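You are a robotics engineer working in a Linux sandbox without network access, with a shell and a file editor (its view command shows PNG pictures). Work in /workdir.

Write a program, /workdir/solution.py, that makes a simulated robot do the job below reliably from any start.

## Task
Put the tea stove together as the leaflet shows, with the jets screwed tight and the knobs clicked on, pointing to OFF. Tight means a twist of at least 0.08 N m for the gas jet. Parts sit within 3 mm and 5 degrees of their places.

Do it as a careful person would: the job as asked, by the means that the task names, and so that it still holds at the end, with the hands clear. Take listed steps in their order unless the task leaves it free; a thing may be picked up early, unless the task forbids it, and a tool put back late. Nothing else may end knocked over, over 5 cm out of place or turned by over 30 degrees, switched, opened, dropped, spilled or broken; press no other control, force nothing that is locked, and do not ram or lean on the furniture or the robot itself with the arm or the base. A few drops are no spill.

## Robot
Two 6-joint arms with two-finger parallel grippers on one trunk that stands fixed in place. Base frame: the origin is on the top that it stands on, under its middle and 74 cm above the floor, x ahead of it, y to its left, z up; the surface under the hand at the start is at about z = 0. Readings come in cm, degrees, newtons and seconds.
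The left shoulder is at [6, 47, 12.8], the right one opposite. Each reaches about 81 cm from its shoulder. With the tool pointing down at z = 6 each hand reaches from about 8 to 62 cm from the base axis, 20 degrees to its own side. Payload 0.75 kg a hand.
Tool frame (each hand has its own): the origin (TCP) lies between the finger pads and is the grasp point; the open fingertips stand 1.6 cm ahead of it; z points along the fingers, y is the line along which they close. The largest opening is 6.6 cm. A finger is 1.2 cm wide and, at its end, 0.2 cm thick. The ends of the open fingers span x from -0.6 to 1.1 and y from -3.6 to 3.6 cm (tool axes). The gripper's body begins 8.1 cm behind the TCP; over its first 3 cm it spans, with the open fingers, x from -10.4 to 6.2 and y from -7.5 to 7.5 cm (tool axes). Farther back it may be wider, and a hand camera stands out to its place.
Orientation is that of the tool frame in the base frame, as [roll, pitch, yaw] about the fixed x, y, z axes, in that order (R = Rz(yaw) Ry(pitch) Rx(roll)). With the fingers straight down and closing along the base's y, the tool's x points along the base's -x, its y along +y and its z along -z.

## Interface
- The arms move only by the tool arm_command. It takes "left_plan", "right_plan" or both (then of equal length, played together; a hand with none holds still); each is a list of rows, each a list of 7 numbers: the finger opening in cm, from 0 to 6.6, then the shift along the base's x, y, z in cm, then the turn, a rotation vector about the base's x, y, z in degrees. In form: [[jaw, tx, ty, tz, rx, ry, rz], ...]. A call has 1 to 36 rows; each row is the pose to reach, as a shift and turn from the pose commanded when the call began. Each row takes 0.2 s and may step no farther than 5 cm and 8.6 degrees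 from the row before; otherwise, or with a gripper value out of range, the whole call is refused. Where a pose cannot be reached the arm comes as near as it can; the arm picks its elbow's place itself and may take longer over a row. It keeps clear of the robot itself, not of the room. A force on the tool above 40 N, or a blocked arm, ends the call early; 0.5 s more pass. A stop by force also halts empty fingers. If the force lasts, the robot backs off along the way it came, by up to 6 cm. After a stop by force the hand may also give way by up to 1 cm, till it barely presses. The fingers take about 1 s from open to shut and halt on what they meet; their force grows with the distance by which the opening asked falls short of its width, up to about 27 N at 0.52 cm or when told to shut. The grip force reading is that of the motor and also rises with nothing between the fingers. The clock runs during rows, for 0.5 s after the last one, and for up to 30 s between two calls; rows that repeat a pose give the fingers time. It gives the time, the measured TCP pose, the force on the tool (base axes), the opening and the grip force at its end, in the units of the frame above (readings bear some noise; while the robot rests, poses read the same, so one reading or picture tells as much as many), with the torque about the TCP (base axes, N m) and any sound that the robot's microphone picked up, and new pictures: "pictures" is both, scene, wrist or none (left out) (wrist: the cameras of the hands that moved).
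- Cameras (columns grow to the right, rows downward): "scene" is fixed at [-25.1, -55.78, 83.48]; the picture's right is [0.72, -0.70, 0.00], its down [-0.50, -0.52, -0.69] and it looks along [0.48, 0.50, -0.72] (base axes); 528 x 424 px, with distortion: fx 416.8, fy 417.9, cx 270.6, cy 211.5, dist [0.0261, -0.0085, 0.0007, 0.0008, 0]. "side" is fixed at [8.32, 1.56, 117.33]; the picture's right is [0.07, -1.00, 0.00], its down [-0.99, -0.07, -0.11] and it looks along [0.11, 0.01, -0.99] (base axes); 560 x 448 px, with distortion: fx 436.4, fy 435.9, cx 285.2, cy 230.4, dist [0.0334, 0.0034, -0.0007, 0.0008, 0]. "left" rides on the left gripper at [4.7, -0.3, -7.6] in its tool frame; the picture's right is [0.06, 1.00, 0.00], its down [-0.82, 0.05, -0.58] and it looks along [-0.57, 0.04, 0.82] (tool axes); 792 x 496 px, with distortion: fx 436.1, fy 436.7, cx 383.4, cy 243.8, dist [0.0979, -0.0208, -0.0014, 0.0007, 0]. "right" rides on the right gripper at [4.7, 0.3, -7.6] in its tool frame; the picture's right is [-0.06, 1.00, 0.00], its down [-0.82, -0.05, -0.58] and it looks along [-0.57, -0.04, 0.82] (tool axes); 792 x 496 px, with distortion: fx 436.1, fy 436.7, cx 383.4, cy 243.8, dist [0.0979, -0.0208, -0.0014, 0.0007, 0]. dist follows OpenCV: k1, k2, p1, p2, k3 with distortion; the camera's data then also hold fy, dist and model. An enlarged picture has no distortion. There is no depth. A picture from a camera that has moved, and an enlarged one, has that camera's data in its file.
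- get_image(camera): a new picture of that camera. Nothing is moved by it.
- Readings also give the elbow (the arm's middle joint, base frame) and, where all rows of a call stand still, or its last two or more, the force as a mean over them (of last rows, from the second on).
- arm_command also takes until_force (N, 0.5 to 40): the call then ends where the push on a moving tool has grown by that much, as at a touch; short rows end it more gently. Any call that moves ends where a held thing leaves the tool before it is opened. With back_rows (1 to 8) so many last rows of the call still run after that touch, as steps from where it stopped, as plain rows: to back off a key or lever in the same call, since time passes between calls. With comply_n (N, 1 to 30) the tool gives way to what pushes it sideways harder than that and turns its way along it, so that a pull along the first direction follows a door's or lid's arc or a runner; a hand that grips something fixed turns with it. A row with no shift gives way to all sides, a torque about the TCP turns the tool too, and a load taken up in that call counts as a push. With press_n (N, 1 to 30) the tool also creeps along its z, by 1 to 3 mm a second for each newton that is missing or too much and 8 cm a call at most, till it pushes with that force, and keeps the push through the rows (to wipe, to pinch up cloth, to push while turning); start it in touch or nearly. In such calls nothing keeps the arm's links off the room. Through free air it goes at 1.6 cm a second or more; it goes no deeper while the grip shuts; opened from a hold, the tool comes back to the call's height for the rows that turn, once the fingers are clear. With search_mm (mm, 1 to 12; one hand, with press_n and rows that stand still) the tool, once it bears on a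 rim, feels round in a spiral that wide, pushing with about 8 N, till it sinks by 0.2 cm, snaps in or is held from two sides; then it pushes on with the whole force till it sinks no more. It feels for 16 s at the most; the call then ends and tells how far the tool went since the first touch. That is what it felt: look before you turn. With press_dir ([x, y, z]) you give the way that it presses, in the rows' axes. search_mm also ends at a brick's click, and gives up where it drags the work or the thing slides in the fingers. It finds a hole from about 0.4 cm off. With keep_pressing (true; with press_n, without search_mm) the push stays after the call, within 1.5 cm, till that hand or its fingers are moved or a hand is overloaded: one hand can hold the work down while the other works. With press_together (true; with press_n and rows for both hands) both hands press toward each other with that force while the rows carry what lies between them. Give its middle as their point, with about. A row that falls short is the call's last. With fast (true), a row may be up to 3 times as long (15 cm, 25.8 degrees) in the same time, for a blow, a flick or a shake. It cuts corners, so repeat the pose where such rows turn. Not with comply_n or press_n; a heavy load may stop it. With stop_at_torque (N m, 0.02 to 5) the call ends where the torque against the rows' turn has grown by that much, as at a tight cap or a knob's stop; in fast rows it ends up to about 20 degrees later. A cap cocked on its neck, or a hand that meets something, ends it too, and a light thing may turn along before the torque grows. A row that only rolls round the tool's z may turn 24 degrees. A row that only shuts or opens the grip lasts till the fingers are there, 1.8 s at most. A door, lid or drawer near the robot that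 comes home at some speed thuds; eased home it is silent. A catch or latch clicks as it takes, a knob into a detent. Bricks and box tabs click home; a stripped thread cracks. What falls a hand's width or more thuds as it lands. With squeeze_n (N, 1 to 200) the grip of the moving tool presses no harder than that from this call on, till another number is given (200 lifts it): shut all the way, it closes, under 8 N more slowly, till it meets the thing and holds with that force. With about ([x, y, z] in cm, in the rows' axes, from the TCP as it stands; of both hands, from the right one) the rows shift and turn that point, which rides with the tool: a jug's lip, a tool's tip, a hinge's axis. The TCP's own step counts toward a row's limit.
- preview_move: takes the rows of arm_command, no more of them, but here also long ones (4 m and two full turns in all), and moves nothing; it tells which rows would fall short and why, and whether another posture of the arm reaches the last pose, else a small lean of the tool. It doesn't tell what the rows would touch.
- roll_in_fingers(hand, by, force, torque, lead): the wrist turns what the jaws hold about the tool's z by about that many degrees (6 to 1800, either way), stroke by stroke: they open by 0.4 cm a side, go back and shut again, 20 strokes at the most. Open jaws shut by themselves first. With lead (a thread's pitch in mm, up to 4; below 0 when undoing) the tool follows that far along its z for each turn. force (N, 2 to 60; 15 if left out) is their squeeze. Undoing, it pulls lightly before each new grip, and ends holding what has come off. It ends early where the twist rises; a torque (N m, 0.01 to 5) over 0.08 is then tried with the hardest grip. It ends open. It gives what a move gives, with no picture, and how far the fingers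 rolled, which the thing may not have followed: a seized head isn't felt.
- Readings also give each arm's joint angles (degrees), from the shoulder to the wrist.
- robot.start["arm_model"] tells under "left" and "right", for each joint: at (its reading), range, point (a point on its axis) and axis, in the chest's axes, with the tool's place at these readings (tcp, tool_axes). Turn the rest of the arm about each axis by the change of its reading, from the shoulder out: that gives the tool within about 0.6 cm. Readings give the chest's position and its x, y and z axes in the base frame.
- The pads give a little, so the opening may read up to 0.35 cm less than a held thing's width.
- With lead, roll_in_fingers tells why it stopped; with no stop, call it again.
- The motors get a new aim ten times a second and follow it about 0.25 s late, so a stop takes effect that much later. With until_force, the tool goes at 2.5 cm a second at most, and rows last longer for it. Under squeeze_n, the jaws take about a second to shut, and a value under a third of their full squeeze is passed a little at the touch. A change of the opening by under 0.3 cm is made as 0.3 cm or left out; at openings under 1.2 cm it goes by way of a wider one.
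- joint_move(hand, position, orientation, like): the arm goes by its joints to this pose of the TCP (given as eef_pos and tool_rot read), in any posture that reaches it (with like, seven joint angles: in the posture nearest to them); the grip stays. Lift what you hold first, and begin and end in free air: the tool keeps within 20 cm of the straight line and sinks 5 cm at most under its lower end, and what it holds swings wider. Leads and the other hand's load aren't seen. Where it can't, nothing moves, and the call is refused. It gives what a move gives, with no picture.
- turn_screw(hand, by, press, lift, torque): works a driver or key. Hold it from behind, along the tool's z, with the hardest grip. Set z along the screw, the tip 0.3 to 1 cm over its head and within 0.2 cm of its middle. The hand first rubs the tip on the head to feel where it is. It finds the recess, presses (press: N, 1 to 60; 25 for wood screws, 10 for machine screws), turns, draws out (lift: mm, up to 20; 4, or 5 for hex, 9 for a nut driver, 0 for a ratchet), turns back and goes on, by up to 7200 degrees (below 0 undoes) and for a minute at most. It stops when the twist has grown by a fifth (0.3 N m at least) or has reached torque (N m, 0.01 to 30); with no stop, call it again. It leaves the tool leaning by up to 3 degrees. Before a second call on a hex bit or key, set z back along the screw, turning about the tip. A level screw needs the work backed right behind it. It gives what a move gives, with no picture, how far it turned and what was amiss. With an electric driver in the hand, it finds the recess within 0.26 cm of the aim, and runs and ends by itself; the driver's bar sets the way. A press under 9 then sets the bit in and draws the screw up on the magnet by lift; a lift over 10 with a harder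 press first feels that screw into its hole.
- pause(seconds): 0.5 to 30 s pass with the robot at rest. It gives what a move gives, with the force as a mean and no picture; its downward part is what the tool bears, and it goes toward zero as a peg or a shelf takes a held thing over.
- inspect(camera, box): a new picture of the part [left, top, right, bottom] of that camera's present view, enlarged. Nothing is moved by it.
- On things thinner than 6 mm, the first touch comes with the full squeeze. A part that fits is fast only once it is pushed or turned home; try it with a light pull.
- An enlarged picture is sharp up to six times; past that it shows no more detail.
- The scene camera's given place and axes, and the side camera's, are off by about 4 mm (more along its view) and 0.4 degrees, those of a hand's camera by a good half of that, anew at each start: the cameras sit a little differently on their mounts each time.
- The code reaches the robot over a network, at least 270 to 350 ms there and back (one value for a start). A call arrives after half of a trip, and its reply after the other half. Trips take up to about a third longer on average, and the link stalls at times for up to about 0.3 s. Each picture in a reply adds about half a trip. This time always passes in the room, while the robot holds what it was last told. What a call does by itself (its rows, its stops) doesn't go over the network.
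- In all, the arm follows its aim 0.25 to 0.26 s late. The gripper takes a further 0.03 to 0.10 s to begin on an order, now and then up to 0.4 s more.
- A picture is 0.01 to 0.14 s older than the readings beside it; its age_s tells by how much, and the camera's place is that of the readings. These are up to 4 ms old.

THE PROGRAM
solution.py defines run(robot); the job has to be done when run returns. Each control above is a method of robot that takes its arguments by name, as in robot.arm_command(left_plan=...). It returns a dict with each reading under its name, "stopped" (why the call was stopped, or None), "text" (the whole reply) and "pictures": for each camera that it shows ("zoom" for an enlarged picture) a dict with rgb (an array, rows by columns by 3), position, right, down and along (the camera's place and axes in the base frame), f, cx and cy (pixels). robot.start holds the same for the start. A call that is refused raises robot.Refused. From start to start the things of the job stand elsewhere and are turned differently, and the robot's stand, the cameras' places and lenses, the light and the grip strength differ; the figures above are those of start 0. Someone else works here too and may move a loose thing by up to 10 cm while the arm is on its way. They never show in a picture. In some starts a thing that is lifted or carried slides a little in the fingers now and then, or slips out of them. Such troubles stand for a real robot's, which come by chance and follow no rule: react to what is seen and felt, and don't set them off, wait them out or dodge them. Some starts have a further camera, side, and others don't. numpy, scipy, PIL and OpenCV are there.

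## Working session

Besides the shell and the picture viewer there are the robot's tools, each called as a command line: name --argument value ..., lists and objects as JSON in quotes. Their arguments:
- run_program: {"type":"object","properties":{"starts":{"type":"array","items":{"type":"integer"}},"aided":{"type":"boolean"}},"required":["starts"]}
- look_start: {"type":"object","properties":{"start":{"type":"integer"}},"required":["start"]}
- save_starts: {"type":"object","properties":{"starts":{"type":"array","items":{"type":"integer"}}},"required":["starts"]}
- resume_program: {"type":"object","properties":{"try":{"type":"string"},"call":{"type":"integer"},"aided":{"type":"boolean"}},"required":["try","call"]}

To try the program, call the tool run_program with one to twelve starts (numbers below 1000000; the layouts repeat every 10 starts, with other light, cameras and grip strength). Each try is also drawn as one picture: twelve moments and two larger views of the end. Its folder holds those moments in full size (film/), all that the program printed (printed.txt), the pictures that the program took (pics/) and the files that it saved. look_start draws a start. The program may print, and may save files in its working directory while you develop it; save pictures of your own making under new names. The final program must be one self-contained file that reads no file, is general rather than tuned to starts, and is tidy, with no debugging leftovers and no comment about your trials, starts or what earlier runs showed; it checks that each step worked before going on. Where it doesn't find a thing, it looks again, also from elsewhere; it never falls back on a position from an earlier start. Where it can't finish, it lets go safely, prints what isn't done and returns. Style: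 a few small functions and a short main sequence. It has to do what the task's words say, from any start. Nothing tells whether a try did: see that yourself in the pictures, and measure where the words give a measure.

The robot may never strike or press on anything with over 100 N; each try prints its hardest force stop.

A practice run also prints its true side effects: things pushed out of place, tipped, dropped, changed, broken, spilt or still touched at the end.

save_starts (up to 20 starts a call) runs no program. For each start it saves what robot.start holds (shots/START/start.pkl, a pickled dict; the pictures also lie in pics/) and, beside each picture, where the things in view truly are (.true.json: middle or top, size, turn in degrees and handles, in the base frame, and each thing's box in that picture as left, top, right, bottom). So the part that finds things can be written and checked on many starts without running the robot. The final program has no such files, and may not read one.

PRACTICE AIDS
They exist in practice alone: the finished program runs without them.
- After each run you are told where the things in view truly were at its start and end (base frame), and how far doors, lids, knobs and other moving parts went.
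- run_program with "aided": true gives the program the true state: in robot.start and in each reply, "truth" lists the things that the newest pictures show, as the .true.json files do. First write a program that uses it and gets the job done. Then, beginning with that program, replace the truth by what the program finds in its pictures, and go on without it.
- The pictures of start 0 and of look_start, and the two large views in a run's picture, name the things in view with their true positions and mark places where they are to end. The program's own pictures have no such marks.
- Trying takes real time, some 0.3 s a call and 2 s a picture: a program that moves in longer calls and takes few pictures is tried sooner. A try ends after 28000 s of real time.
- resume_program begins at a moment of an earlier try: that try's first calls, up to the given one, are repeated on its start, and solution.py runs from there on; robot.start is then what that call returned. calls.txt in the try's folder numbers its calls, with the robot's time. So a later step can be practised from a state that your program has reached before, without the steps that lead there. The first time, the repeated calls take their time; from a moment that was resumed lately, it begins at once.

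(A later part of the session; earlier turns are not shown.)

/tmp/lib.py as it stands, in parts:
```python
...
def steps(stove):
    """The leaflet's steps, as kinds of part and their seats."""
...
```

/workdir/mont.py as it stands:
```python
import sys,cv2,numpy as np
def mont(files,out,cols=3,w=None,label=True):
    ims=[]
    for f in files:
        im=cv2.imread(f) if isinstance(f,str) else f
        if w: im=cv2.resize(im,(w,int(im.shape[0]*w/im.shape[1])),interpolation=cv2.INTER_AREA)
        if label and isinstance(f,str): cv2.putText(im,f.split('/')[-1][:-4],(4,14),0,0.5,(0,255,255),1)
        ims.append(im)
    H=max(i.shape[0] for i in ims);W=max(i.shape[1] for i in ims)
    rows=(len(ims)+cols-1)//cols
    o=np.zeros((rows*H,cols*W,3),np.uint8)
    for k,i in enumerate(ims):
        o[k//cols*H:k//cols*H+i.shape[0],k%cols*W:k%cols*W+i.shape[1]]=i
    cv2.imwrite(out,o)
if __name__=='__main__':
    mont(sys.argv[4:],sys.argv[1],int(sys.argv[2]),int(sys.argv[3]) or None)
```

```bash
cd /workdir && cat > /tmp/b.py <<'E'
import glob,collections,numpy as np
Q=collections.defaultdict(list)
for d in sorted(glob.glob('runs/035_*')+glob.glob('runs/040_*')):
    kind=None
    for l in open(d+'/notes.txt'):
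        w=l.split()
        if w[1]=='plan': kind=w[3] if w[2] in('gas','pan','mixer','spill') else w[4]
        if w[1] in('held','pick','check','stove') and w[2][0]=='#': Q[w[1],kind].append((float(w[3][1:]),d[-2:]+w[2]))
for k,v in sorted(Q.items()):
    v.sort(); q=np.array([a for a,_ in v]); print(k,len(v),'med %.2f p10 %.2f'%(np.median(q),np.percentile(q,10)),' '.join('%.2f:%s'%a for a in v[:6]))
E
python3 /tmp/b.py; sed -n 129,190p runs/040_start42/notes.txt | cut -c1-170
```

```text
('check', 'cap') 26 med 0.96 p10 0.85 0.83:33#94 0.85:43#118 0.85:45#124 0.86:44#114 0.92:36#106 0.93:35#104
('check', 'crown') 36 med 0.74 p10 0.69 0.59:33#78 0.64:39#66 0.66:43#102 0.68:40#72 0.69:44#98 0.69:49#80
('check', 'cup') 35 med 0.93 p10 0.74 0.56:41#64 0.57:41#62 0.62:42#78 0.68:42#76 0.83:31#55 0.87:33#46
('check', 'knob') 26 med 0.95 p10 0.82 0.79:45#150 0.79:49#120 0.81:35#130 0.83:37#130 0.85:33#120 0.89:39#106
('check', 'pan') 14 med 0.86 p10 0.81 0.78:48#161 0.81:36#162 0.81:38#158 0.82:44#161 0.83:31#153 0.85:37#147
('check', 'support') 26 med 0.69 p10 0.65 0.64:36#130 0.64:43#126 0.65:37#114 0.65:48#127 0.66:35#112 0.66:44#122
('held', 'cap') 56 med 0.82 p10 0.68 0.60:35#101 0.66:39#79 0.67:35#99 0.67:37#103 0.67:44#103 0.67:49#93
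('held', 'crown') 75 med 0.72 p10 0.66 0.60:39#63 0.61:49#77 0.62:33#75 0.62:35#83 0.62:37#69 0.64:40#67
('held', 'cup') 87 med 0.90 p10 0.73 0.66:42#63 0.66:48#75 0.67:42#67 0.69:42#73 0.70:42#65 0.70:42#69
('held', 'jet') 342 med 0.94 p10 0.80 0.71:46#164 0.75:32#31 0.76:32#29 0.76:36#17 0.76:46#162 0.76:48#40
('held', 'knob') 66 med 0.97 p10 0.94 0.86:40#115 0.89:35#133 0.92:44#133 0.93:45#153 0.94:33#127 0.94:35#125
('held', 'pan') 38 med 0.92 p10 0.85 0.26:36#155 0.82:40#144 0.84:38#143 0.84:48#154 0.85:36#157 0.85:36#159
('held', 'support') 52 med 0.74 p10 0.67 0.65:36#125 0.65:36#127 0.65:49#109 0.66:31#126 0.67:35#117 0.67:48#130
('pick', 'cap') 31 med 1.00 p10 0.94 0.02:35#96 0.93:36#100 0.94:38#94 0.94:48#105 0.96:43#104 0.97:40#82
('pick', 'crown') 46 med 0.70 p10 0.60 0.08:38#54 0.51:33#60 0.57:44#82 0.58:43#82 0.60:31#68 0.60:37#60
('pick', 'cup') 42 med 0.86 p10 0.42 0.13:41#128 0.25:34#49 0.35:41#65 0.37:42#82 0.41:34#54 0.54:42#79
('pick', 'jet') 159 med 0.95 p10 0.88 0.00:31#16 0.00:32#26 0.00:34#16 0.07:38#28 0.72:33#30 0.79:32#28
('pick', 'knob') 35 med 0.93 p10 0.86 0.01:36#140 0.79:40#114 0.85:45#142 0.85:45#152 0.88:35#122 0.90:35#134
('pick', 'pan') 18 med 0.95 p10 0.83 0.74:48#153 0.82:40#136 0.83:36#154 0.84:38#142 0.90:36#156 0.91:37#141
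('pick', 'support') 27 med 0.74 p10 0.72 0.68:37#108 0.71:45#134 0.72:35#106 0.72:39#84 0.72:39#92 0.72:40#106
('stove', 'cap') 78 med 1.00 p10 0.95 0.87:31#102 0.88:38#99 0.89:36#105 0.89:48#110 0.90:35#90 0.90:40#87
('stove', 'crown') 98 med 1.00 p10 0.90 0.80:38#80 0.83:38#78 0.88:31#64 0.88:31#73 0.88:48#90 0.89:31#82
('stove', 'cup') 121 med 0.99 p10 0.94 0.89:40#53 0.89:42#98 0.90:39#41 0.90:48#77 0.91:33#45 0.91:36#41
('stove', 'jet') 236 med 0.94 p10 0.81 0.73:32#91 0.74:32#95 0.74:32#99 0.74:46#121 0.75:32#103 0.76:32#105
('stove', 'knob') 84 med 0.99 p10 0.87 0.52:38#130 0.53:48#139 0.53:48#141 0.55:38#128 0.56:40#118 0.58:40#120
('stove', 'pan') 46 med 0.81 p10 0.00 0.00:33#136 0.00:35#144 0.00:36#158 0.00:37#143 0.00:38#146 0.00:39#118
('stove', 'support') 78 med 0.98 p10 0.78 0.73:48#123 0.74:31#119 0.75:48#125 0.76:31#117 0.76:40#100 0.76:40#102
 960.4 STATE 2
 979.3 seen #57 0.9s 
 979.3 again #58 q0.12 n112 s1.00 [-0.75  2.42  0.06 -0.   -0.   -0.46]
 985.9 seen #59 1.0s gas knob 23.8,-13.6,1.3 t0 q0.91
 985.9 again #60 q0.47 n72 s1.00 [-4.27  2.41  0.07 -0.    0.    6.47]
 999.8 seen #61 1.0s mixer cup 41.5,-55.3,1.4 t0 q0.89
 999.8 plan mixer cup right [ 41.51 -55.33   1.39] [-13.22  36.39   2.83   5.2    0.03 -24.05  -0.01] seat
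1008.0 pick #62 q0.85 n190 s0.88 [ 0.01  0.01  0.16 -0.07 -0.32  0.8 ]
1019.6   adv [0.08 0.01 0.06 0.48 0.39 0.22] 1.88:5 1.55:6 1.13:6 0.80:6 0.57:5 0.41:5 0.22:6 0.06:5 -0.06:5
1021.2 gripped 4.60 [ 0.05 -0.07  0.11  0.68  0.48 -0.11]
1037.0 held #63 q0.66 n198 s0.84 [ 0.06  0.07 -0.08 -0.53  1.06 -1.12]
1037.0 stove #64 q1.00 n133 s0.03 [-0.03  0.02 -0.03 -0.03  0.18  0.09]
1040.8 held #65 q0.70 n199 s0.84 [ 0.    0.   -0.01 -0.2  -0.02 -0.36]
1040.8 stove #66 q1.00 n152 s0.04 [ 0.02  0.02 -0.01 -0.02  0.11  0.  ]
1055.3   adv [ 0.03 -0.01 -0.23 -0.58  0.59  0.39] 0.75:4 0.66:6 0.46:6 0.32:11 0.32:5 0.32:10 0.32:6 0.32:10 0.31:12 0.23:14 0.23:8
1059.6 held #67 q0.67 n201 s0.84 [-0.01 -0.02 -0.03  0.93 -0.91  0.95]
1059.6 stove #68 q1.00 n150 s0.04 [-0.   -0.   -0.04 -0.03  0.09 -0.01]
1061.1 held #69 q0.70 n201 s0.84 [-0.01  0.    0.01 -0.13 -0.05 -0.2 ]
1061.1 stove #70 q1.00 n151 s0.04 [ 0.    0.   -0.03 -0.03  0.09  0.03]
1069.4   adv [ 0.02 -0.01 -0.27 -0.21  0.28  0.31] 0.93:5 0.59:4 0.49:4 0.28:11 0.27:11 0.27:8
1073.7 held #71 q0.72 n201 s0.84 [-0.01  0.    0.01  0.05 -0.13  0.2 ]
1073.7 stove #72 q1.00 n146 s0.04 [-0.03  0.02 -0.02 -0.    0.07 -0.03]
1077.1 held #73 q0.69 n201 s0.84 [ 0.   -0.   -0.    0.15  0.03  0.3 ]
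1077.1 stove #74 q1.00 n153 s0.04 [-0.01  0.01 -0.02  0.02  0.06 -0.03]
1082.4   adv [ 0.06  0.08  0.04 -0.06 -0.21  0.16] 0.86:5 0.56:5 0.27:4 -0.04:-0
1082.4 lowered [ 0.06  0.08 -0.06 -0.06 -0.21  0.16]
1093.0 stove #75 q1.00 n171 s0.06 [ 0.01 -0.01 -0.01 -0.12  0.23 -0.01]
1093.0 check #76 q0.68 n134 s1.00 [-0.23 -0.29  0.42  1.3  -5.27 74.27]
1098.1 stove #77 q0.99 n243 s0.16 [-0.01 -0.01  0.01 -0.02  0.11 -0.  ]
1098.1 check #78 q0.62 n101 s1.00 [-0.02  0.06 -0.09  3.73 -6.8  76.98]
1098.1 plan mixer cup left [41.66  3.6   6.93] [-50.73  56.17   8.37  -7.77  -5.7  -19.79   1.  ] seat
1118.1 pick #79 q0.54 n183 s0.87 [ 0.05  0.23  0.16 -0.33  0.1   1.1 ]
1118.1 RETRY the mixer cup is not where it was
1127.5 seen #80 1.4s 
1127.5 again #81 q0.74 n98 s1.00 [ 0.1   0.19  0.12 -0.19  0.02 -5.63]
1127.5 plan mixer cup right [41.75  3.8   7.05] [ 54.84  61.86   8.48   1.28  -0.63 -30.91   0.18] seat
1148.8 pick #82 q0.37 n187 s0.85 [-0.02 -0.05 -0.29 -0.12  0.19  2.17]
1148.8 RETRY the mixer cup is not where it was
1173.2 seen #83 1.4s 
1173.2 again #84 q0.77 n98 s1.00 [ 0.02 -0.02  0.03 -0.2   0.03 -4.86]
1173.2 plan mixer cup left [41.75  3.8   7.08] [-50.48  56.07   8.52 -48.45  -2.85 -17.88   0.45] seat
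1181.6 pick #85 q0.63 n184 s0.88 [ 0.04  0.    0.05 -0.26  0.23 -0.93]
1188.8   adv [-0.1   0.01 -0.    0.51  0.33  0.16] 1.61:5 1.30:3 1.06:5 0.59:5 0.15:4 0.00:4
1191.1 gripped 4.56 [-0.05 -0.01  0.1   0.38  0.16  0.02]
1203.1 held #86 q0.71 n197 s0.83 [-0.16  0.01  0.07  0.89 -4.1  -0.76]
1203.1 stove #87 q1.00 n159 s0.08 [-0.    0.02 -0.01 -0.03  0.08  0.05]
1206.8 held #88 q0.93 n197 s0.82 [-0.07 -0.    0.07 -0.29 -2.11 -1.55]
1206.8 stove #89 q1.00 n167 s0.08 [-0.01  0.02 -0.01 -0.01  0.23 -0.07]
1218.2   adv [ 0.01  0.01 -0.29  0.6   0.46 -0.06] 1.01:6 0.66:3 0.33:6 0.32:8 0.30:10 0.30:8 0.29:10 0.30:11 0.29:14 0.29:10
1222.5 held #90 q0.95 n197 s0.82 [ 0.   -0.    0.   -0.26 -0.1  -0.72]
1222.5 stove #91 q0.99 n159 s0.08 [-0.01  0.03 -0.02 -0.04  0.15 -0.02]
1225.9 held #92 q0.95 n198 s0.83 [-0.    0.01 -0.   -0.37 -0.06 -0.64]
1225.9 stove #93 q0.99 n161 s0.08 [ 0.01  0.02 -0.01 -0.06  0.12 -0.02]
1237.1   adv [ 0.03  0.03 -0.3   0.4   0.74  0.27] 1.21:3 0.77:3 0.64:4 0.41:3 0.30:12 0.30:8
1241.1 held #94 q0.93 n197 s0.82 [ 0.   -0.   -0.01 -0.06  0.13 -0.32]
1241.1 stove #95 q1.00 n159 s0.08 [-0.03  0.03 -0.   -0.    0.18  0.01]
1245.6 held #96 q0.95 n198 s0.83 [ 0.   -0.    0.   -0.11  0.1  -0.39]
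1245.6 stove #97 q0.99 n164 s0.09 [ 0.    0.02 -0.    0.02  0.14 -0.02]
1251.9   adv [ 0.14 -0.04  0.   -0.23 -0.08  0.19] 1.11:6 1.07:2 0.45:1 -0.00:1
1252.9 lowered [ 0.05  0.01 -0.09  0.04  0.15 -0.05]
1274.8 stove #98 q0.89 n362 s0.40 [ 0.    0.03 -0.05 -0.03 -0.28  0.06]
1274.8 check #99 q0.89 n137 s1.00 [ -0.01  -0.04   0.06   2.18   0.13 148.62]
```

```bash
cd /workdir && cat > /tmp/b.py <<'E'
import glob,collections,numpy as np
Q=collections.defaultdict(list)
for d in sorted(glob.glob('runs/03[045]_*')+glob.glob('runs/040_*')):
    kind=None;prev=None
    for l in open(d+'/notes.txt'):
        w=l.split()
        if w[1]=='plan': kind=w[3] if w[2] in('gas','pan','mixer','spill') else w[4]; seq=[]; Q[kind].append((d[5:8]+d[-2:],seq))
        if w[1]=='adv' and prev=='stove':
            v=np.array(l[l.index('[')+1:l.index(']')].split(),float); seq.append('%.2f(%.0f)'%(-v[2],100*np.hypot(*v[:2])))
        prev=w[1]
for k,v in Q.items():
    v=[a for a in v if a[1]]; print(k,len(v),'first-time',sum(len(s)==1 for _,s in v),'|','; '.join(n+' '+' '.join(s) for n,s in v if len(s)>1)[:900])
E
python3 /tmp/b.py
```

```text
jet 117 first-time 55 | 03020 1.69(9) 1.38(6) 1.40(2) 1.39(4); 03020 1.60(33) 1.40(1) 1.65(6) 0.78(18); 03020 1.24(6) 0.84(97) 2.22(76) 2.91(76); 03021 1.72(5) 1.50(9) 1.54(5) 1.53(4); 03022 3.75(38) 1.98(31) 3.13(23) 1.02(36); 03022 0.20(2) 0.25(1); 03023 0.42(5) -0.18(21); 03024 0.60(11) 0.33(4); 03024 1.43(5) 1.07(18) 1.10(7) 1.10(21); 03024 1.67(1) 1.39(30) 1.44(1) 1.48(10); 03025 1.21(27) 1.25(18) 1.43(13) 1.41(3); 03027 0.23(3) -0.29(20) -0.84(10); 03028 0.60(10) 0.35(7); 03420 0.40(4) 0.18(2); 03421 0.56(17) 0.48(5); 03421 1.43(5) 0.28(7); 03422 0.25(2) 0.63(19) 0.46(5) 0.14(3); 03423 0.66(2) 0.65(5) 0.32(8); 03423 0.48(7) 0.20(3) 0.32(3) 0.28(2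); 03423 0.28(4) 0.25(4) -0.18(11) -0.20(13); 03423 0.24(5) 2.10(181) 0.95(340) 2.14(489); 03423 0.38(6) 0.22(2); 03425 0.22(3) 0.12(5) 0.03(5); 03425 0.49(4) 0.38(7) 1.45(28) 0.02(5); 03427 2.88(49) 0.57(16) 2.43(19); 03427 0.26(2) 0.16(3) 0.14(4) 0.30(4); 03428 
cup 33 first-time 26 | 03533 0.26(3) 0.04(5); 03535 0.22(2) -0.09(17); 03537 0.30(2) 0.01(4); 03537 0.30(0) -0.02(3); 04042 0.23(3) 0.27(2) -0.04(10); 04042 0.29(1) 0.30(4) -0.00(15); 04048 0.29(6) 0.23(4) -0.06(5)
crown 30 first-time 29 | 04043 0.21(12) 0.04(7)
cap 26 first-time 26 | 
support 26 first-time 26 | 
knob 26 first-time 23 | 03533 0.18(4) 0.13(3); 04040 0.19(9) 0.94(6); 04044 0.80(3) 1.00(10)
pan 14 first-time 13 | 03538 0.05(921) -0.05(921) -0.03(23)
```

```bash
cd /workdir && python3 mont.py /tmp/m.png 3 600 runs/035_start33/n060_pick.jpg runs/040_start44/n082_pick.jpg runs/035_start33/n078_check.jpg runs/035_start39/n063_held.jpg runs/040_start42/n063_held.jpg runs/040_start42/n079_pick.jpg runs/040_start42/n057_seen.jpg runs/040_start42/n059_seen.jpg runs/035_start35/n101_held.jpg
```

```text
(no output)
```

View /tmp/m.png

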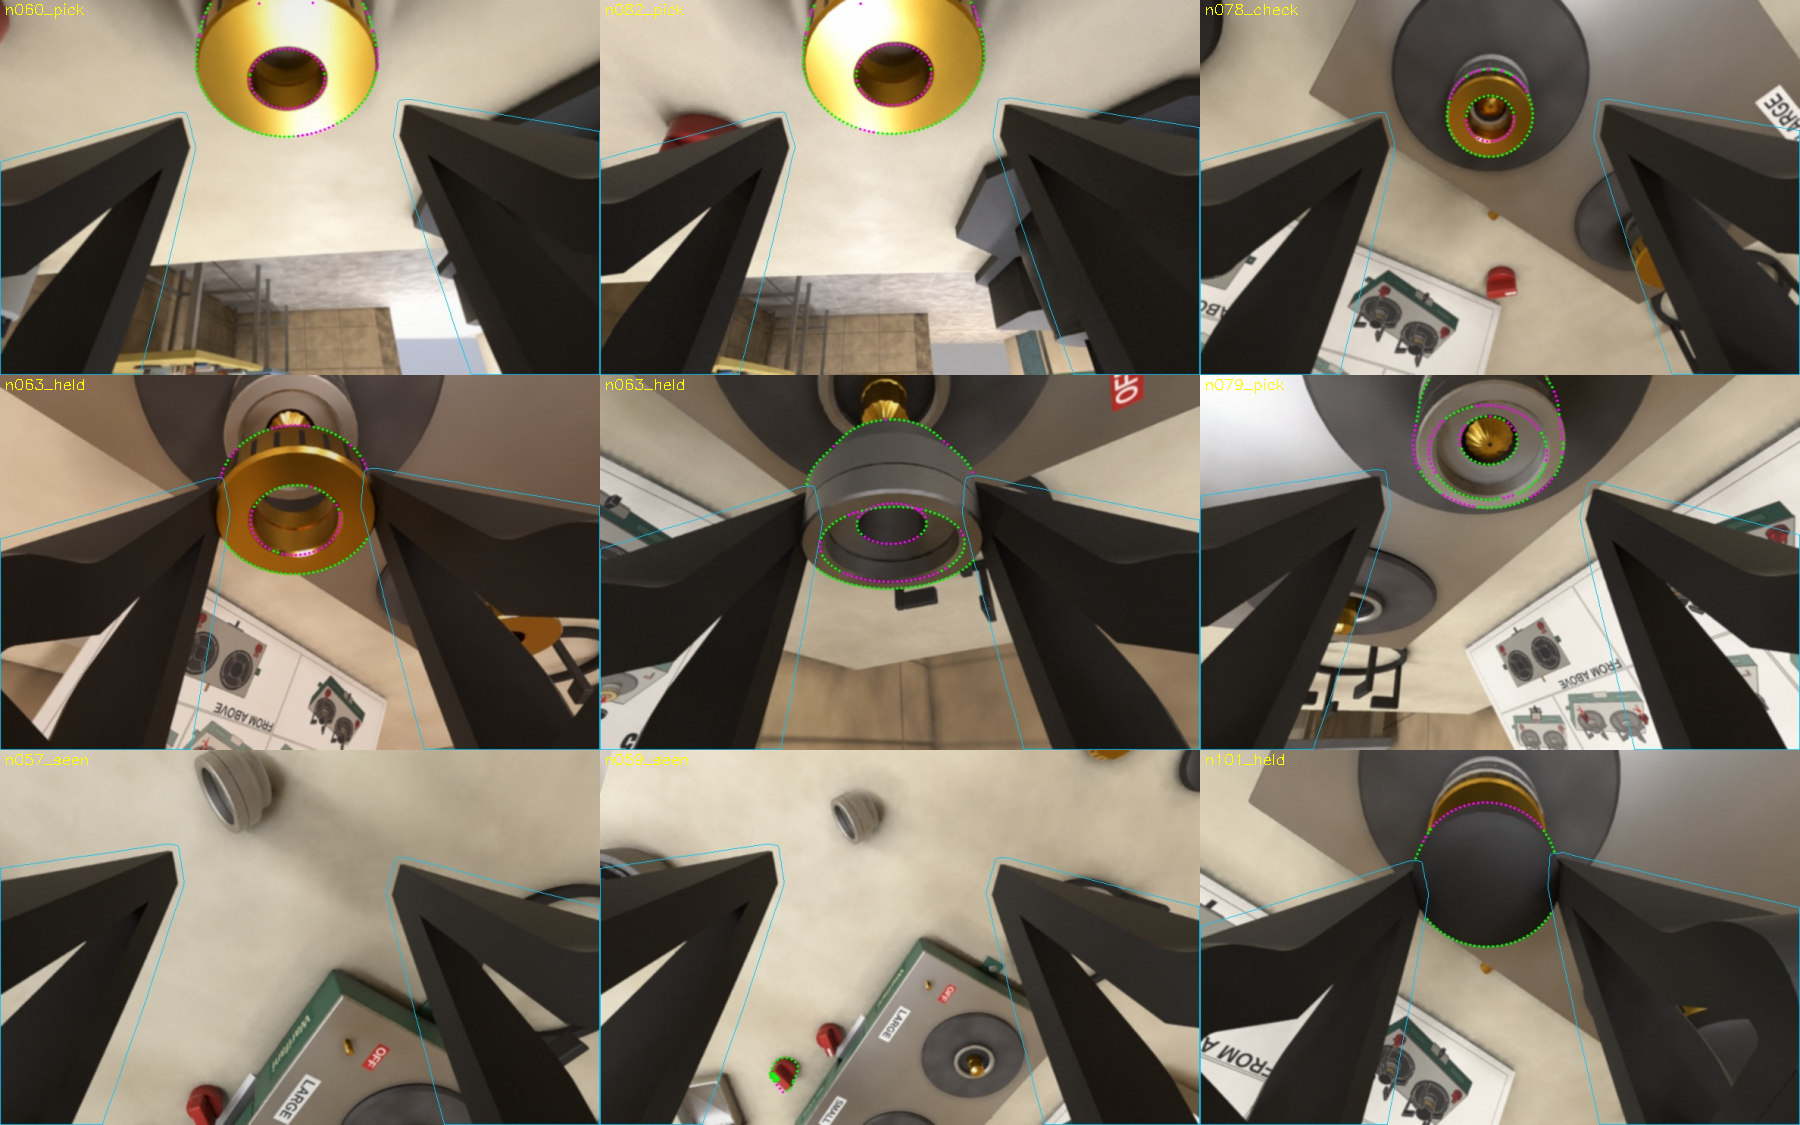

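```bash
cd /workdir && grep -n "mixer cup" runs/040_start42/notes.txt | head -12 | cut -c1-200; sed -n 30,129p runs/040_start42/notes.txt | grep -v "twist\|held\|stove\|adv\|reply" | cut -c1-170; ls runs/040_start42; ls runs/040_start42/film
```

```text
10: 204.5 seen #9 1.0s gas jet 24.9,7.3,0.8 t90 q0.63; mixer cup 21.0,18.2,1.5 t0 q0.77
13: 234.1 seen #12 1.0s large flame crown 31.0,-50.4,0.9 t0 q0.82; mixer cup 41.5,-55.3,1.5 t0 q0.85
14: 240.4 seen #13 1.0s large flame crown 30.9,-50.4,0.9 t0 q0.95; mixer cup 41.4,-55.3,1.6 t0 q0.92
23: 311.6 seen #22 1.2s gas knob 26.6,-5.7,1.2 t0 q0.72; mixer cup 21.1,18.3,1.4 t0 q0.78
134: 999.8 seen #61 1.0s mixer cup 41.5,-55.3,1.4 t0 q0.89
135: 999.8 plan mixer cup right [ 41.51 -55.33   1.39] [-13.22  36.39   2.83   5.2    0.03 -24.05  -0.01] seat
159:1098.1 plan mixer cup left [41.66  3.6   6.93] [-50.73  56.17   8.37  -7.77  -5.7  -19.79   1.  ] seat
161:1118.1 RETRY the mixer cup is not where it was
164:1127.5 plan mixer cup right [41.75  3.8   7.05] [ 54.84  61.86   8.48   1.28  -0.63 -30.91   0.18] seat
166:1148.8 RETRY the mixer cup is not where it was
169:1173.2 plan mixer cup left [41.75  3.8   7.08] [-50.48  56.07   8.52 -48.45  -2.85 -17.88   0.45] seat
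235:1724.0 seen #143 1.1s mixer cup 16.3,19.8,1.5 t0 q0.78
 375.5 set down -0.46
 379.6 plan gas jet left [17.05 11.77  0.33] [-73.84  36.66   1.42  73.84   0.56 -48.03  -0.25] [13. 16.  0.]
 391.3 pick #26 q0.98 n43 s0.90 [ -1.9    0.2    0.33   0.02 174.29  44.76]
 391.3 plan gas jet left [17.46 11.97  0.67] [-72.07  37.24   1.95 -17.98  -0.08   4.4   -0.  ] [28.19 43.19  0.8 ]
 404.6 pick #27 q1.00 n42 s1.00 [   1.86   -0.06   -0.07   -0.22 -174.31  -44.77]
 404.6 plan gas jet left [17.01 11.91  0.59] [-73.83  36.52   1.68  73.71   0.56 -48.02  -0.25] [13. 16.  0.]
 417.6 pick #28 q0.92 n36 s0.75 [  -1.81    0.03    0.07    0.71 -174.19  -44.74]
 417.6 plan gas jet left [17.51 11.95  0.66] [-72.    37.27   1.94 -17.42  -0.04   4.41  -0.  ] [28.19 43.19  0.8 ]
 430.7 pick #29 q1.00 n43 s1.00 [  1.83  -0.02  -0.07  -1.37 174.32  44.8 ]
 430.7 plan gas jet left [17.03 11.92  0.59] [-73.8   36.53   1.68  74.12   0.55 -47.98  -0.25] [13. 16.  0.]
 443.8 pick #30 q0.97 n34 s0.69 [  -1.83    0.03    0.05    1.33 -174.28  -44.8 ]
 443.8 plan gas jet left [17.52 11.97  0.64] [-71.98  37.26   1.92 -17.45   0.     4.42   0.  ] [28.19 43.19  0.8 ]
 456.8 pick #31 q1.00 n43 s1.00 [  1.82  -0.04  -0.04  -1.01 174.28  44.82]
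 456.8 plan gas jet left [17.02 11.91  0.6 ] [-73.81  36.53   1.69  73.93   0.54 -47.94  -0.24] [13. 16.  0.]
 470.4 pick #32 q0.86 n36 s0.75 [ 0.23  0.06  0.07  0.   -0.03  0.52]
 481.4 gripped 1.44 [ 0.04 -0.1  -0.02 -0.56  0.11  0.99]
 516.5 set down -0.15
 520.6 plan gas jet left [13.07 16.15  1.01] [-77.08  31.75   2.13   2.31  -0.31   0.01  -0.  ] seat
 535.7 pick #34 q0.97 n36 s1.00 [-0.04 -0.06 -0.02 -0.05 -0.01 -0.03]
 549.4 gripped 1.20 [ 0.64 -0.68  0.52 -2.56 -0.78  0.24]
 560.1 RETRY the gas jet slid in the fingers
 583.3 set down 0.24
 596.6 seen #37 0.8s gas jet 53.4,44.0,1.1 t0 q0.81
 596.6 plan gas jet left [53.37 44.04  1.08] [-3.57 47.58  2.2   2.34 -0.   -0.05  0.  ] seat
 603.1 pick #38 q0.94 n36 s1.00 [ 0.06 -0.04 -0.12 -0.06 -0.02  1.64]
 613.9 gripped 1.48 [ 0.02  0.04  0.03 -0.01  0.3   0.03]
 672.4 stroke 208.53 False [ 0.16 -0.06  0.23] 1.48
 682.8   shut [-0.    0.01 -0.09] 1.44
 690.3 stroke 309.86 False [-0.01  0.03  0.  ] 1.44
 698.9   shut [-0.02  0.1  -0.02] 1.44
 705.9 stroke 309.21 False [-0.08  0.06  0.05] 1.44
 714.5   shut [-0.01  0.08  0.09] 1.48
 723.6 stroke 258.52 True [-0.3  -0.11  0.16] 1.44
 727.2 STATE 1
 748.0 seen #47 0.9s gas jet 16.1,-3.5,0.7 t90 q1.00
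 748.0 plan gas jet right [16.06 -3.5   0.65] [ 77.    44.72   1.99  29.99   0.01 -10.    -0.  ] [ 18.15 -12.     0.8 ]
 754.7 pick #48 q1.00 n45 s1.00 [-0.01  0.01  0.01 -0.01  0.05 -0.94]
 765.6 gripped 2.24 [-0.09 -0.16 -0.02 -0.73  0.18 -0.13]
 788.7 set down -0.32
 793.1 plan gas jet right [ 17.02 -11.94   0.48] [ 73.81  36.52   1.57 -74.15  -0.06 -47.83   0.03] [ 13. -16.   0.]
 805.1 pick #50 q0.88 n42 s0.86 [ 0.1  -0.15  0.25  0.   -0.05  0.67]
 817.0 gripped 1.48 [ 0.05  0.01  0.01  0.14  0.43 -1.13]
 844.8 set down -0.13
 848.4 plan gas jet right [ 12.96 -16.08   1.02] [77.39 31.78  2.15 27.17  0.38 -0.04 -0.  ] seat
 857.3 pick #52 q0.89 n38 s1.00 [0.   0.05 0.01 0.   0.07 2.46]
 869.5 gripped 1.44 [ 0.08  0.06  0.11 -0.05 -0.02  0.24]
 899.0 stroke 159.50 False [-0.01  0.1   0.24] 1.44
 912.5   shut [0.07 0.06 0.24] 1.44
 921.1 stroke 309.28 False [-0.    0.11  0.28] 1.44
 929.8   shut [0.09 0.07 0.15] 1.44
 937.2 stroke 309.35 False [0.02 0.13 0.21] 1.44
 946.1   shut [0.04 0.04 0.05] 1.48
 956.4 stroke 295.20 True [-0.01  0.18  0.09] 1.44
 960.4 STATE 2
calls.txt
film
film.png
n001_seen.jpg
n002_seen.jpg
n003_seen.jpg
n004_seen.jpg
n005_seen.jpg
n006_seen.jpg
n007_seen.jpg
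n008_seen.jpg
n009_seen.jpg
n010_seen.jpg
n011_seen.jpg
n012_seen.jpg
n013_seen.jpg
n014_seen.jpg
n015_seen.jpg
n016_seen.jpg
n017_seen.jpg
n018_seen.jpg
n019_seen.jpg
n020_seen.jpg
n021_seen.jpg
n022_seen.jpg
n023_seen.jpg
n024_pick.jpg
n025_held.jpg
n026_pick.jpg
n027_pick.jpg
n028_pick.jpg
n029_pick.jpg
n030_pick.jpg
n031_pick.jpg
n032_pick.jpg
n033_held.jpg
n034_pick.jpg
n035_held.jpg
n036_held.jpg
n037_seen.jpg
n038_pick.jpg
n039_held.jpg
n040_stove.jpg
n041_held.jpg
n042_stove.jpg
n043_held.jpg
n044_stove.jpg
n045_held.jpg
n046_stove.jpg
n047_seen.jpg
n048_pick.jpg
n049_held.jpg
n050_pick.jpg
n051_held.jpg
n052_pick.jpg
n053_held.jpg
n054_stove.jpg
n055_held.jpg
n056_stove.jpg
n057_seen.jpg
n058_again.jpg
n059_seen.jpg
n060_again.jpg
n061_seen.jpg
n062_pick.jpg
n063_held.jpg
n064_stove.jpg
n065_held.jpg
n066_stove.jpg
n067_held.jpg
n068_stove.jpg
n069_held.jpg
n070_stove.jpg
n071_held.jpg
n072_stove.jpg
n073_held.jpg
n074_stove.jpg
n075_stove.jpg
n076_check.jpg
n077_stove.jpg
n078_check.jpg
n079_pick.jpg
n080_seen.jpg
n081_again.jpg
n082_pick.jpg
n083_seen.jpg
n084_again.jpg
n085_pick.jpg
n086_held.jpg
n087_stove.jpg
n088_held.jpg
n089_stove.jpg
n090_held.jpg
n091_stove.jpg
n092_held.jpg
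n093_stove.jpg
n094_held.jpg
n095_stove.jpg
n096_held.jpg
n097_stove.jpg
n098_stove.jpg
n099_check.jpg
n100_seen.jpg
n101_seen.jpg
n102_seen.jpg
n103_seen.jpg
n104_seen.jpg
n105_seen.jpg
n106_seen.jpg
n107_seen.jpg
n108_seen.jpg
n109_seen.jpg
n110_seen.jpg
n111_seen.jpg
n112_seen.jpg
n113_seen.jpg
n114_seen.jpg
n115_seen.jpg
n116_seen.jpg
n117_seen.jpg
n118_seen.jpg
n119_seen.jpg
n120_seen.jpg
n121_seen.jpg
n122_seen.jpg
n123_seen.jpg
n124_seen.jpg
n125_seen.jpg
n126_seen.jpg
n127_seen.jpg
n128_seen.jpg
n129_seen.jpg
n130_seen.jpg
n131_seen.jpg
n132_seen.jpg
n133_seen.jpg
n134_seen.jpg
n135_seen.jpg
n136_seen.jpg
n137_seen.jpg
n138_seen.jpg
n139_seen.jpg
n140_seen.jpg
n141_seen.jpg
n142_seen.jpg
n143_seen.jpg
n144_seen.jpg
n145_again.jpg
n146_seen.jpg
n147_again.jpg
n148_seen.jpg
n149_seen.jpg
n150_seen.jpg
n151_seen.jpg
n152_seen.jpg
n153_seen.jpg
n154_seen.jpg
n155_seen.jpg
n156_seen.jpg
n157_seen.jpg
n158_seen.jpg
n159_seen.jpg
n160_seen.jpg
n161_seen.jpg
n162_seen.jpg
n163_seen.jpg
n164_seen.jpg
n165_seen.jpg
n166_seen.jpg
n167_seen.jpg
n168_seen.jpg
n169_seen.jpg
notes.txt
pics
printed.txt
solution.py
state_1274.8.pkl
state_311.6.pkl
state_727.2.pkl
state_960.4.pkl
steps.pkl
00_0s.png
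01_50s.png
02_105s.png
03_169s.png
04_270s.png
05_425s.png
06_699s.png
07_859s.png
08_1058s.png
09_1307s.png
10_1615s.png
11_1944s.png
```

```bash
cd /workdir && cat dev/show2.py; python3 dev/show2.py 040_start42 481 562 | cut -c1-190; R=runs/040_start42; python3 mont.py /tmp/m.png 3 600 $R/n026_pick.jpg $R/n027_pick.jpg $R/n032_pick.jpg $R/n033_held.jpg $R/n034_pick.jpg $R/n035_held.jpg $R/film/05_425s.png $R/film/06_699s.png
```

```text
import pickle,sys,numpy as np
np.set_printoptions(precision=2,suppress=True,linewidth=220)
S=pickle.load(open('/workdir/runs/%s/steps.pkl'%sys.argv[1],'rb')); t0,t1=map(float,sys.argv[2:4])
for s,n in zip(S,S[1:]):
    if t0<=s['t']<=t1: print('%6.1f'%s['t'],s['tool'][:3,3],'F',s['force'].round(),'w%.2f'%s['opening'],'q6 %4.0f'%s['joints'][5],'lag',(n['aim']-s['joints']) if n['arm']==s['arm'] else '', 'STOP' if 'stopped' in s['text'] else '')
 481.4 [16.36 12.07  1.78] F [-4.  1.  8.] w1.44 q6  137 lag [-0.07 -0.29  0.03 -0.31 -0.52  0.87] 
 483.2 [16.27 11.95  3.65] F [ 0. -0. -8.] w1.44 q6  135 lag [-0.04 -1.52 -0.64 -0.25  0.23  0.1 ] 
 484.9 [16.33 12.02  8.09] F [ 1.  0. -8.] w1.44 q6  128 lag [-0.08 -1.43 -1.02  0.1   0.48 -0.23] 
 490.2 [23.66 16.75  8.33] F [-2.  3. -6.] w1.44 q6   41 lag [ 0.1  -0.5  -1.1  -0.15  0.29  0.34] 
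 495.4 [22.74 18.35  8.28] F [-5. 10. -1.] w1.44 q6  -32 lag [ 0.32 -0.2  -0.84 -0.3   0.19 -0.16] 
 500.5 [12.   15.69  8.41] F [-1. -8. -3.] w1.44 q6  -47 lag [ 0.03 -0.96 -0.28 -0.24 -0.09 -0.04] 
 501.4 [12.01 15.69  8.42] F [-2. -6. -1.] w1.44 q6  -47 lag [ 0.06 -0.98 -0.22 -0.27 -0.15 -0.06] 
 502.9 [11.92 15.46  4.92] F [-1. -2.  4.] w1.44 q6  -43 lag [ 0.1  -0.14  0.03 -0.33  0.04  0.2 ] 
 504.1 [11.93 15.48  4.88] F [-1. -2.  4.] w1.44 q6  -43 lag [ 0.09 -0.13 -0.09 -0.26  0.16  0.18] 
 505.3 [12.1  15.7   3.56] F [-1. -2.  4.] w1.44 q6  -39 lag [ 0.19  0.   -0.08 -0.15  0.17  0.09] 
 506.3 [12.06 15.73  3.05] F [-0. -2.  4.] w1.44 q6  -39 lag [ 0.23 -0.24 -0.02 -0.11  0.17 -0.01] 
 507.3 [11.99 15.76  2.85] F [-0. -3.  3.] w1.44 q6  -38 lag [ 0.16 -0.13 -0.04 -0.16  0.07  0.07] 
 508.3 [11.99 15.8   2.68] F [-0.  2.  4.] w1.44 q6  -38 lag [-0.18 -0.11 -0.08 -0.22 -0.09  0.24] 
 509.3 [11.97 15.79  2.49] F [0. 3. 4.] w1.44 q6  -38 lag [-0.31 -0.17 -0.5  -0.23 -0.15  0.14] 
 510.3 [12.04 15.7   2.32] F [-0.  4.  3.] w1.44 q6  -38 lag [-0.29 -0.23 -0.7  -0.18 -0.12 -0.11] 
 511.5 [12.   15.62  2.27] F [0. 1. 3.] w1.44 q6  -37 lag [-0.15 -0.06 -0.16 -0.17 -0.03 -0.19] 
 512.5 [12.06 15.79  2.02] F [-2. -2.  4.] w1.44 q6  -37 lag [-0.08 -0.2   0.11 -0.26  0.02  0.08] 
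 513.5 [12.07 15.89  1.83] F [-1. -1.  4.] w1.44 q6  -37 lag [-0.05 -0.18 -0.04 -0.33  0.05  0.11] 
 514.6 [12.09 15.89  1.82] F [-2. -0.  7.] w1.44 q6  -37 lag [-0.06 -0.01 -0.01 -0.29 -0.17  0.13] 
 515.5 [12.09 15.88  1.82] F [-3.  2. 10.] w1.44 q6  -37 lag [-0.08  0.22 -0.   -0.3  -0.32  0.35] 
 516.5 [12.09 15.88  1.82] F [-1.  4.  6.] w1.44 q6  -37 lag [-0.18 -0.12 -0.12 -0.15 -0.13 -0.15] 
 518.6 [12.09 15.88  1.82] F [1. 1. 0.] w2.96 q6  -37 lag [-0.2  -0.09 -0.17 -0.09 -0.08 -0.12] 
 520.6 [12.1  15.92  5.17] F [ 0.  0. -8.] w2.96 q6  -41 lag [-0.11 -1.5  -0.88  0.03  0.22 -0.42] 
 522.5 [12.11 15.87  8.16] F [ 1.  0. -7.] w2.96 q6  -45 lag [-0.14 -1.5  -0.91  0.13  0.39 -0.25] 
 527.7 [21.99 19.5   8.28] F [  5. -12.  -0.] w2.96 q6  -25 lag [-0.18 -1.71  0.36  0.29 -0.39  0.12] 
 532.1 [13.18 16.15  8.33] F [ 0. -3. -2.] w2.96 q6    5 lag [ 0.26 -1.13 -0.13 -0.06 -0.15  0.04] 
 533.1 [13.09 16.13  8.34] F [ 0. -2. -3.] w2.96 q6    5 lag [ 0.05 -1.12 -0.12  0.05 -0.18 -0.12] 
 534.5 [13.16 16.06  5.39] F [ 1. -2.  4.] w2.96 q6    5 lag [ 0.12 -0.06 -0.01 -0.25 -0.34 -0.  ] 
 535.7 [13.11 16.07  5.36] F [ 1. -1.  4.] w2.96 q6    5 lag [ 0.06 -0.12 -0.01 -0.26 -0.39 -0.06] 
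 536.9 [13.03 15.89  4.55] F [ 0. -3.  9.] w2.92 q6    5 lag [-0.02  0.29  0.    0.03 -0.3   0.  ] 
 538.5 [12.85 15.66  4.5 ] F [-2. -1. 11.] w3.20 q6    5 lag [-0.66  0.35  0.38 -0.18 -0.21 -0.22] 
 539.5 [12.84 15.6   4.5 ] F [-2. -8. 16.] w3.16 q6    5 lag [-1.06  0.37  0.78 -0.44  0.   -0.29] 
 540.5 [12.92 15.78  4.5 ] F [-4. -5. 18.] w3.16 q6    4 lag [-1.32  0.54  0.99 -0.51  0.19 -0.21] 
 541.5 [13.05 15.9   4.55] F [-3. -9. 22.] w3.16 q6    4 lag [-1.34  0.85  1.14 -0.52  0.05 -0.16] 
 542.5 [13.07 15.93  4.54] F [-4. -4. 27.] w3.16 q6    4 lag [-1.21  1.19  1.24 -0.61 -0.43  0.03] 
 543.6 [13.08 15.81  4.53] F [-5. -6. 30.] w3.12 q6    4 lag [-1.02  1.53  1.28 -0.79 -0.1   0.26] 
 544.6 [12.96 15.65  4.46] F [-5. -4. 32.] w3.12 q6    5 lag [-1.34  2.02  1.4  -0.71  0.21 -0.06] 
 545.6 [12.86 15.6   4.41] F [-7.  1. 35.] w3.12 q6    5 lag [-1.67  2.45  1.64 -1.    0.56  0.19] 
 546.6 [13.57 17.18  2.59] F [-1. -6. 15.] w3.16 q6    5 lag [-0.64  0.53  0.76 -0.25  0.21  0.03] 
 547.6 [13.29 16.95  1.6 ] F [-1.  4. 18.] w3.20 q6    6 lag [ 0.01  0.63 -0.05  0.08 -0.19  0.31] 
 549.4 [12.41 16.68  1.59] F [-7.  2. 15.] w1.20 q6    5 lag [-1.07  0.51  0.11 -1.12 -0.25  0.59] 
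 551.0 [13.08 17.67  2.26] F [-1.  0. -8.] w1.20 q6    5 lag [ 0.08 -1.5  -0.68 -0.28  0.24  0.4 ] 
 552.7 [13.11 17.64  6.75] F [-1. -1. -7.] w1.20 q6    5 lag [ 0.08 -1.64 -0.79 -0.24  0.58  0.39] 
 556.7 [41.43  4.6  11.83] F [-15.  19.  -5.] w1.20 q6  -37 lag [-0.18 -1.01  0.37  0.29 -0.41 -0.17] 
 557.8 [41.39  4.6  11.58] F [  8. -10.   4.] w1.20 q6  -37 lag [-0.18 -0.7  -0.71  0.21  0.3  -0.13] 
 558.9 [41.3   4.5  11.94] F [ 17. -21.   1.] w1.20 q6  -37 lag [-0.18 -2.34 -0.41  0.31 -0.18 -0.2 ] 
 560.1 [41.28  4.47 12.09] F [ 17. -22.   3.] w1.20 q6  -37 lag [-0.19 -2.07 -0.63  0.27 -0.01 -0.23] 
```

View /tmp/m.png

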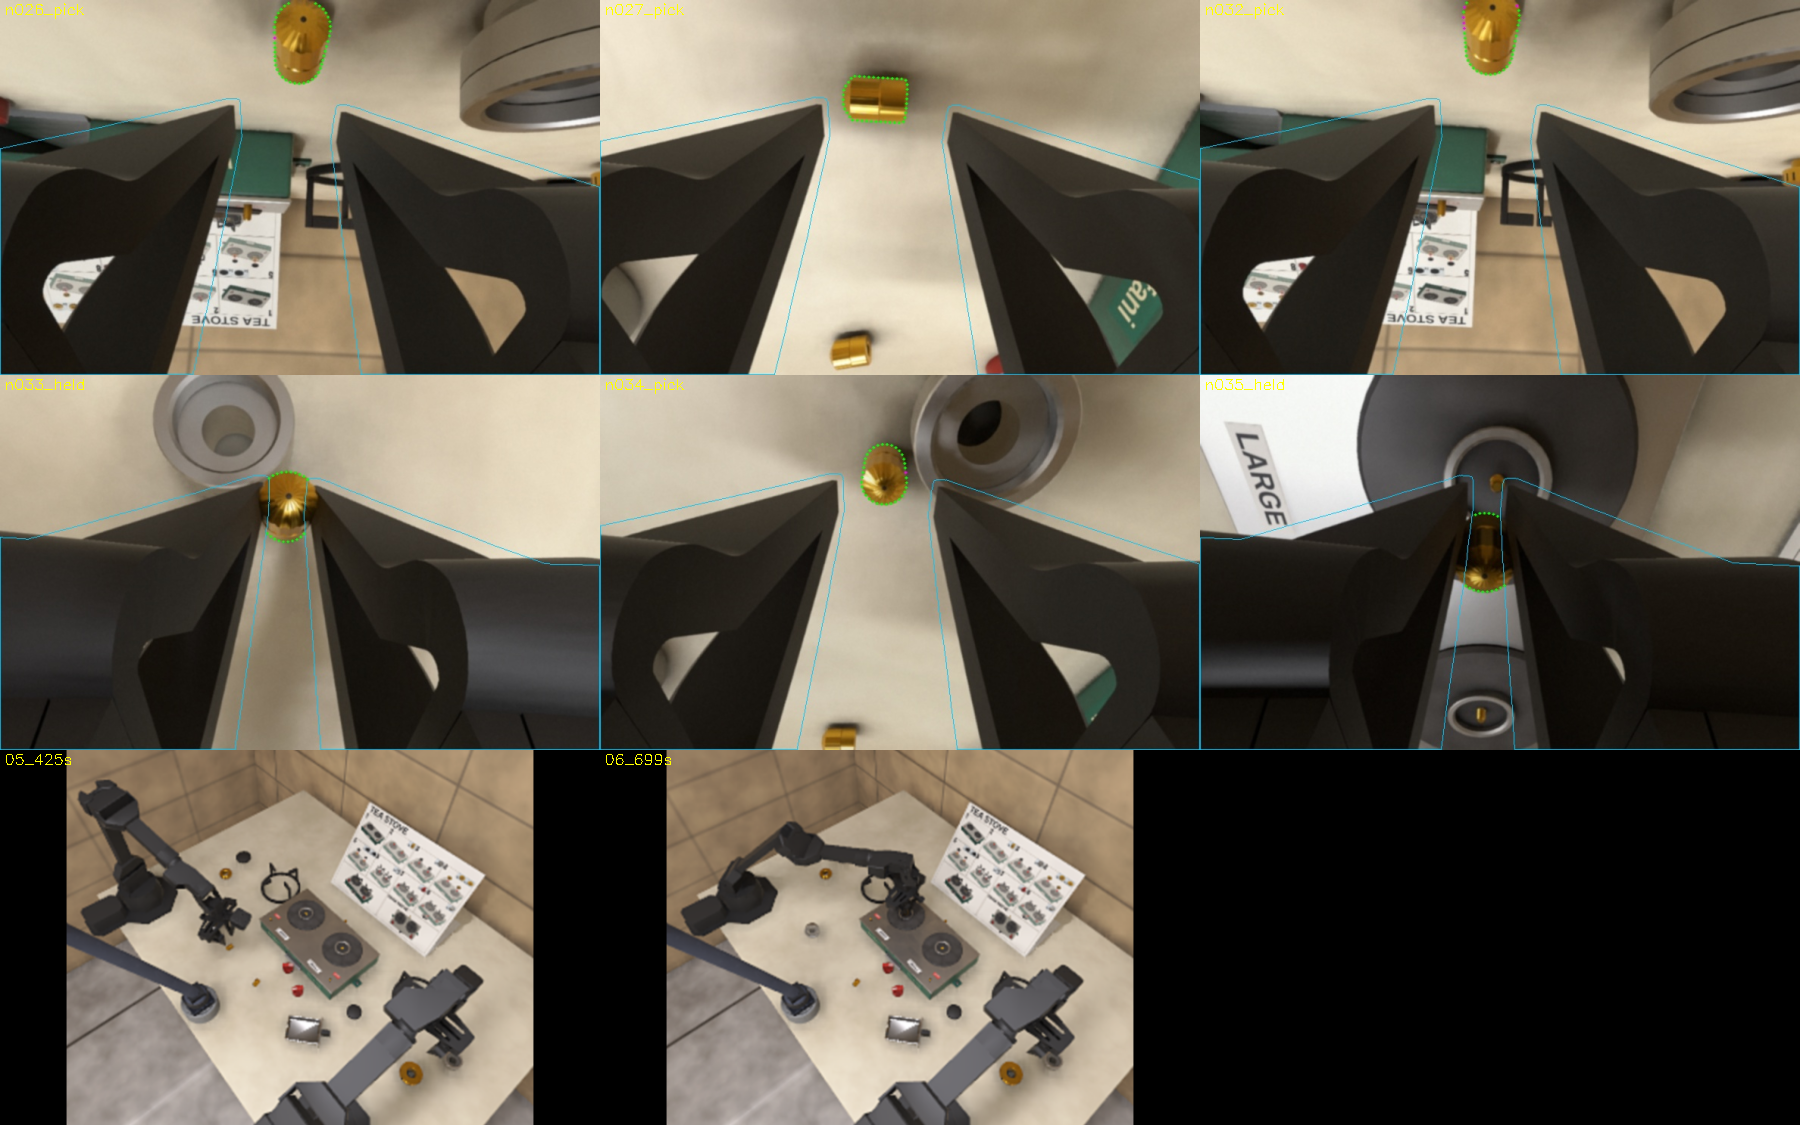

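```bash
cd /workdir && cat > /tmp/b.py <<'E'
import glob,pickle,numpy as np
for d in sorted(glob.glob('runs/035_*')+glob.glob('runs/040_*')):
    S=pickle.load(open(d+'/steps.pkl','rb')); F=np.array([s['force'][2] for s in S if s['pics'] and s['t']>0]); G=np.array([s['force'][2] for s in S])
    print(d[-2:],'looks %.0f..%.0f'%(F.min(),F.max()),'all p95 %.0f'%np.percentile(G,95),'n>14:',(G>14).sum(),end=' | ')
E
python3 /tmp/b.py; echo; grep "pick #\|plan" runs/040_start46/notes.txt | sed -n 6,16p | cut -c1-120; cat dev/j1.py
```

```text
30 looks -8..6 all p95 6 n>14: 0 | 31 looks -9..6 all p95 5 n>14: 0 | 32 looks -12..6 all p95 8 n>14: 1 | 33 looks -11..9 all p95 6 n>14: 1 | 34 looks -10..7 all p95 6 n>14: 1 | 35 looks -10..6 all p95 6 n>14: 1 | 36 looks -11..7 all p95 6 n>14: 0 | 37 looks -8..7 all p95 5 n>14: 0 | 38 looks -10..9 all p95 5 n>14: 1 | 39 looks -12..6 all p95 6 n>14: 0 | 40 looks -9..5 all p95 5 n>14: 0 | 41 looks -10..7 all p95 6 n>14: 0 | 42 looks -12..10 all p95 7 n>14: 12 | 43 looks -10..10 all p95 6 n>14: 1 | 44 looks -10..6 all p95 6 n>14: 0 | 45 looks -10..6 all p95 6 n>14: 0 | 46 looks -10..6 all p95 5 n>14: 1 | 47 looks -10..8 all p95 5 n>14: 0 | 48 looks -11..6 all p95 6 n>14: 2 | 49 looks -11..6 all p95 6 n>14: 2 | 
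 481.9 pick #28 q0.92 n37 s1.00 [-0.06 -0.14 -0.2  -0.02 -0.03  5.83]
 652.4 plan gas jet right [ 20.91 -15.25   0.66] [ 64.79  35.13   2.   -29.17   0.02 -10.    -0.  ] [ 17.81 -20.81   0.8
 661.5 pick #38 q1.00 n44 s1.00 [ 0.09  0.07 -0.07  0.04  0.    1.92]
 702.8 plan gas jet left [ 17.04 -19.9    0.36] [-81.07  67.12   1.44  36.28  -0.95 -48.07   0.42] [13. 20.  0.]
 726.1 pick #40 q0.98 n47 s1.00 [ -1.37   0.96   0.37 122.8  124.05 -43.5 ]
 726.1 plan gas jet right [ 17.32 -20.56   0.73] [ 65.24  28.44   1.82  70.18   0.94 -47.87  -0.42] [ 17. -24.   0.]
 756.0 pick #41 q1.00 n37 s0.82 [-0.4   0.56 -0.04  0.01  0.    0.68]
 800.2 plan gas jet right [ 17.07 -24.13   0.67] [64.15 25.51  1.8  -3.97 -0.1  -0.12  0.  ] seat
 812.6 pick #43 q0.95 n38 s1.00 [-0.2   0.1   0.65 -0.06 -0.02 -5.36]
 985.8 plan gas jet right [ 49.14 -44.03   1.11] [ 3.93 43.34  2.24 -4.11 -0.02 -0.02  0.  ] seat
 994.2 pick #62 q0.97 n36 s1.00 [ 0.03 -0.    0.    0.01 -0.01 -6.84]
exec(open('lib.py').read()); exec(open('devtools.py').read())
from multiprocessing import Pool
def work(R):
    out=[]
    picks=[float(l.split()[0]) for l,prev in zip(open(R+'/notes.txt').read().split('\n'),[0]*99999) if ' pick #' in l]
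    L=open(R+'/notes.txt').read().split('\n'); kind=None; T=[]
    for l in L:
        if ' plan ' in l: kind='gas jet' in l
        if ' pick #' in l and kind: T.append(float(l.split()[0]))
    for s,mk in run_views(R):
        if any(abs(s['t']-t)<.06 for t in T):
            v=mk(); c=moved(s['tool'],(.3,0,1.2)); best=None
            G=[lying(c[0],c[1],yaw) for yaw in range(0,180,10)]+[flat(c[0],c[1])]
            r=sorted((slid(v,JET.shape,g,45) for g in G),key=lambda p:-p[0])
            fits=[fit_resting(v,JET,g,(14,9,5,3,2)) for _,g in r[:3]]
            f=max(fits,key=lambda f:f.closeness)
            if tilt_of(f.pose)<45: continue
            a=fit_resting(v,JET,f.pose,(9,5,3,2)); b=fit_resting(v,JET,reversed_jet(f.pose),(9,5,3,2))
            if b.closeness>a.closeness: a,b=b,a
            px=v.pixels(Part(JET,a.pose).middle).astype(int); im=draw(v,[(JET.shape,a.pose)]); im=cv2.getRectSubPix(im,(160,160),(float(px[0]),float(px[1])))
            cv2.putText(im,'%s %.0f'%(R[-2:],s['t']),(2,12),0,.45,(0,255,255)); cv2.putText(im,'%.2f/%.2f %.2f/%.2f'%(a.quality,b.quality,a.closeness,b.closeness),(2,155),0,.42,(0,255,255))
            out.append(im)
    return out
if __name__=='__main__':
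    ims=sum(Pool(4).map(work,sorted(glob.glob('../runs/035_*'))),[])
    while len(ims)%7: ims.append(0*ims[0])
    cv2.imwrite('/tmp/a.png',np.vstack([np.hstack(ims[i:i+7]) for i in range(0,len(ims),7)]))
```

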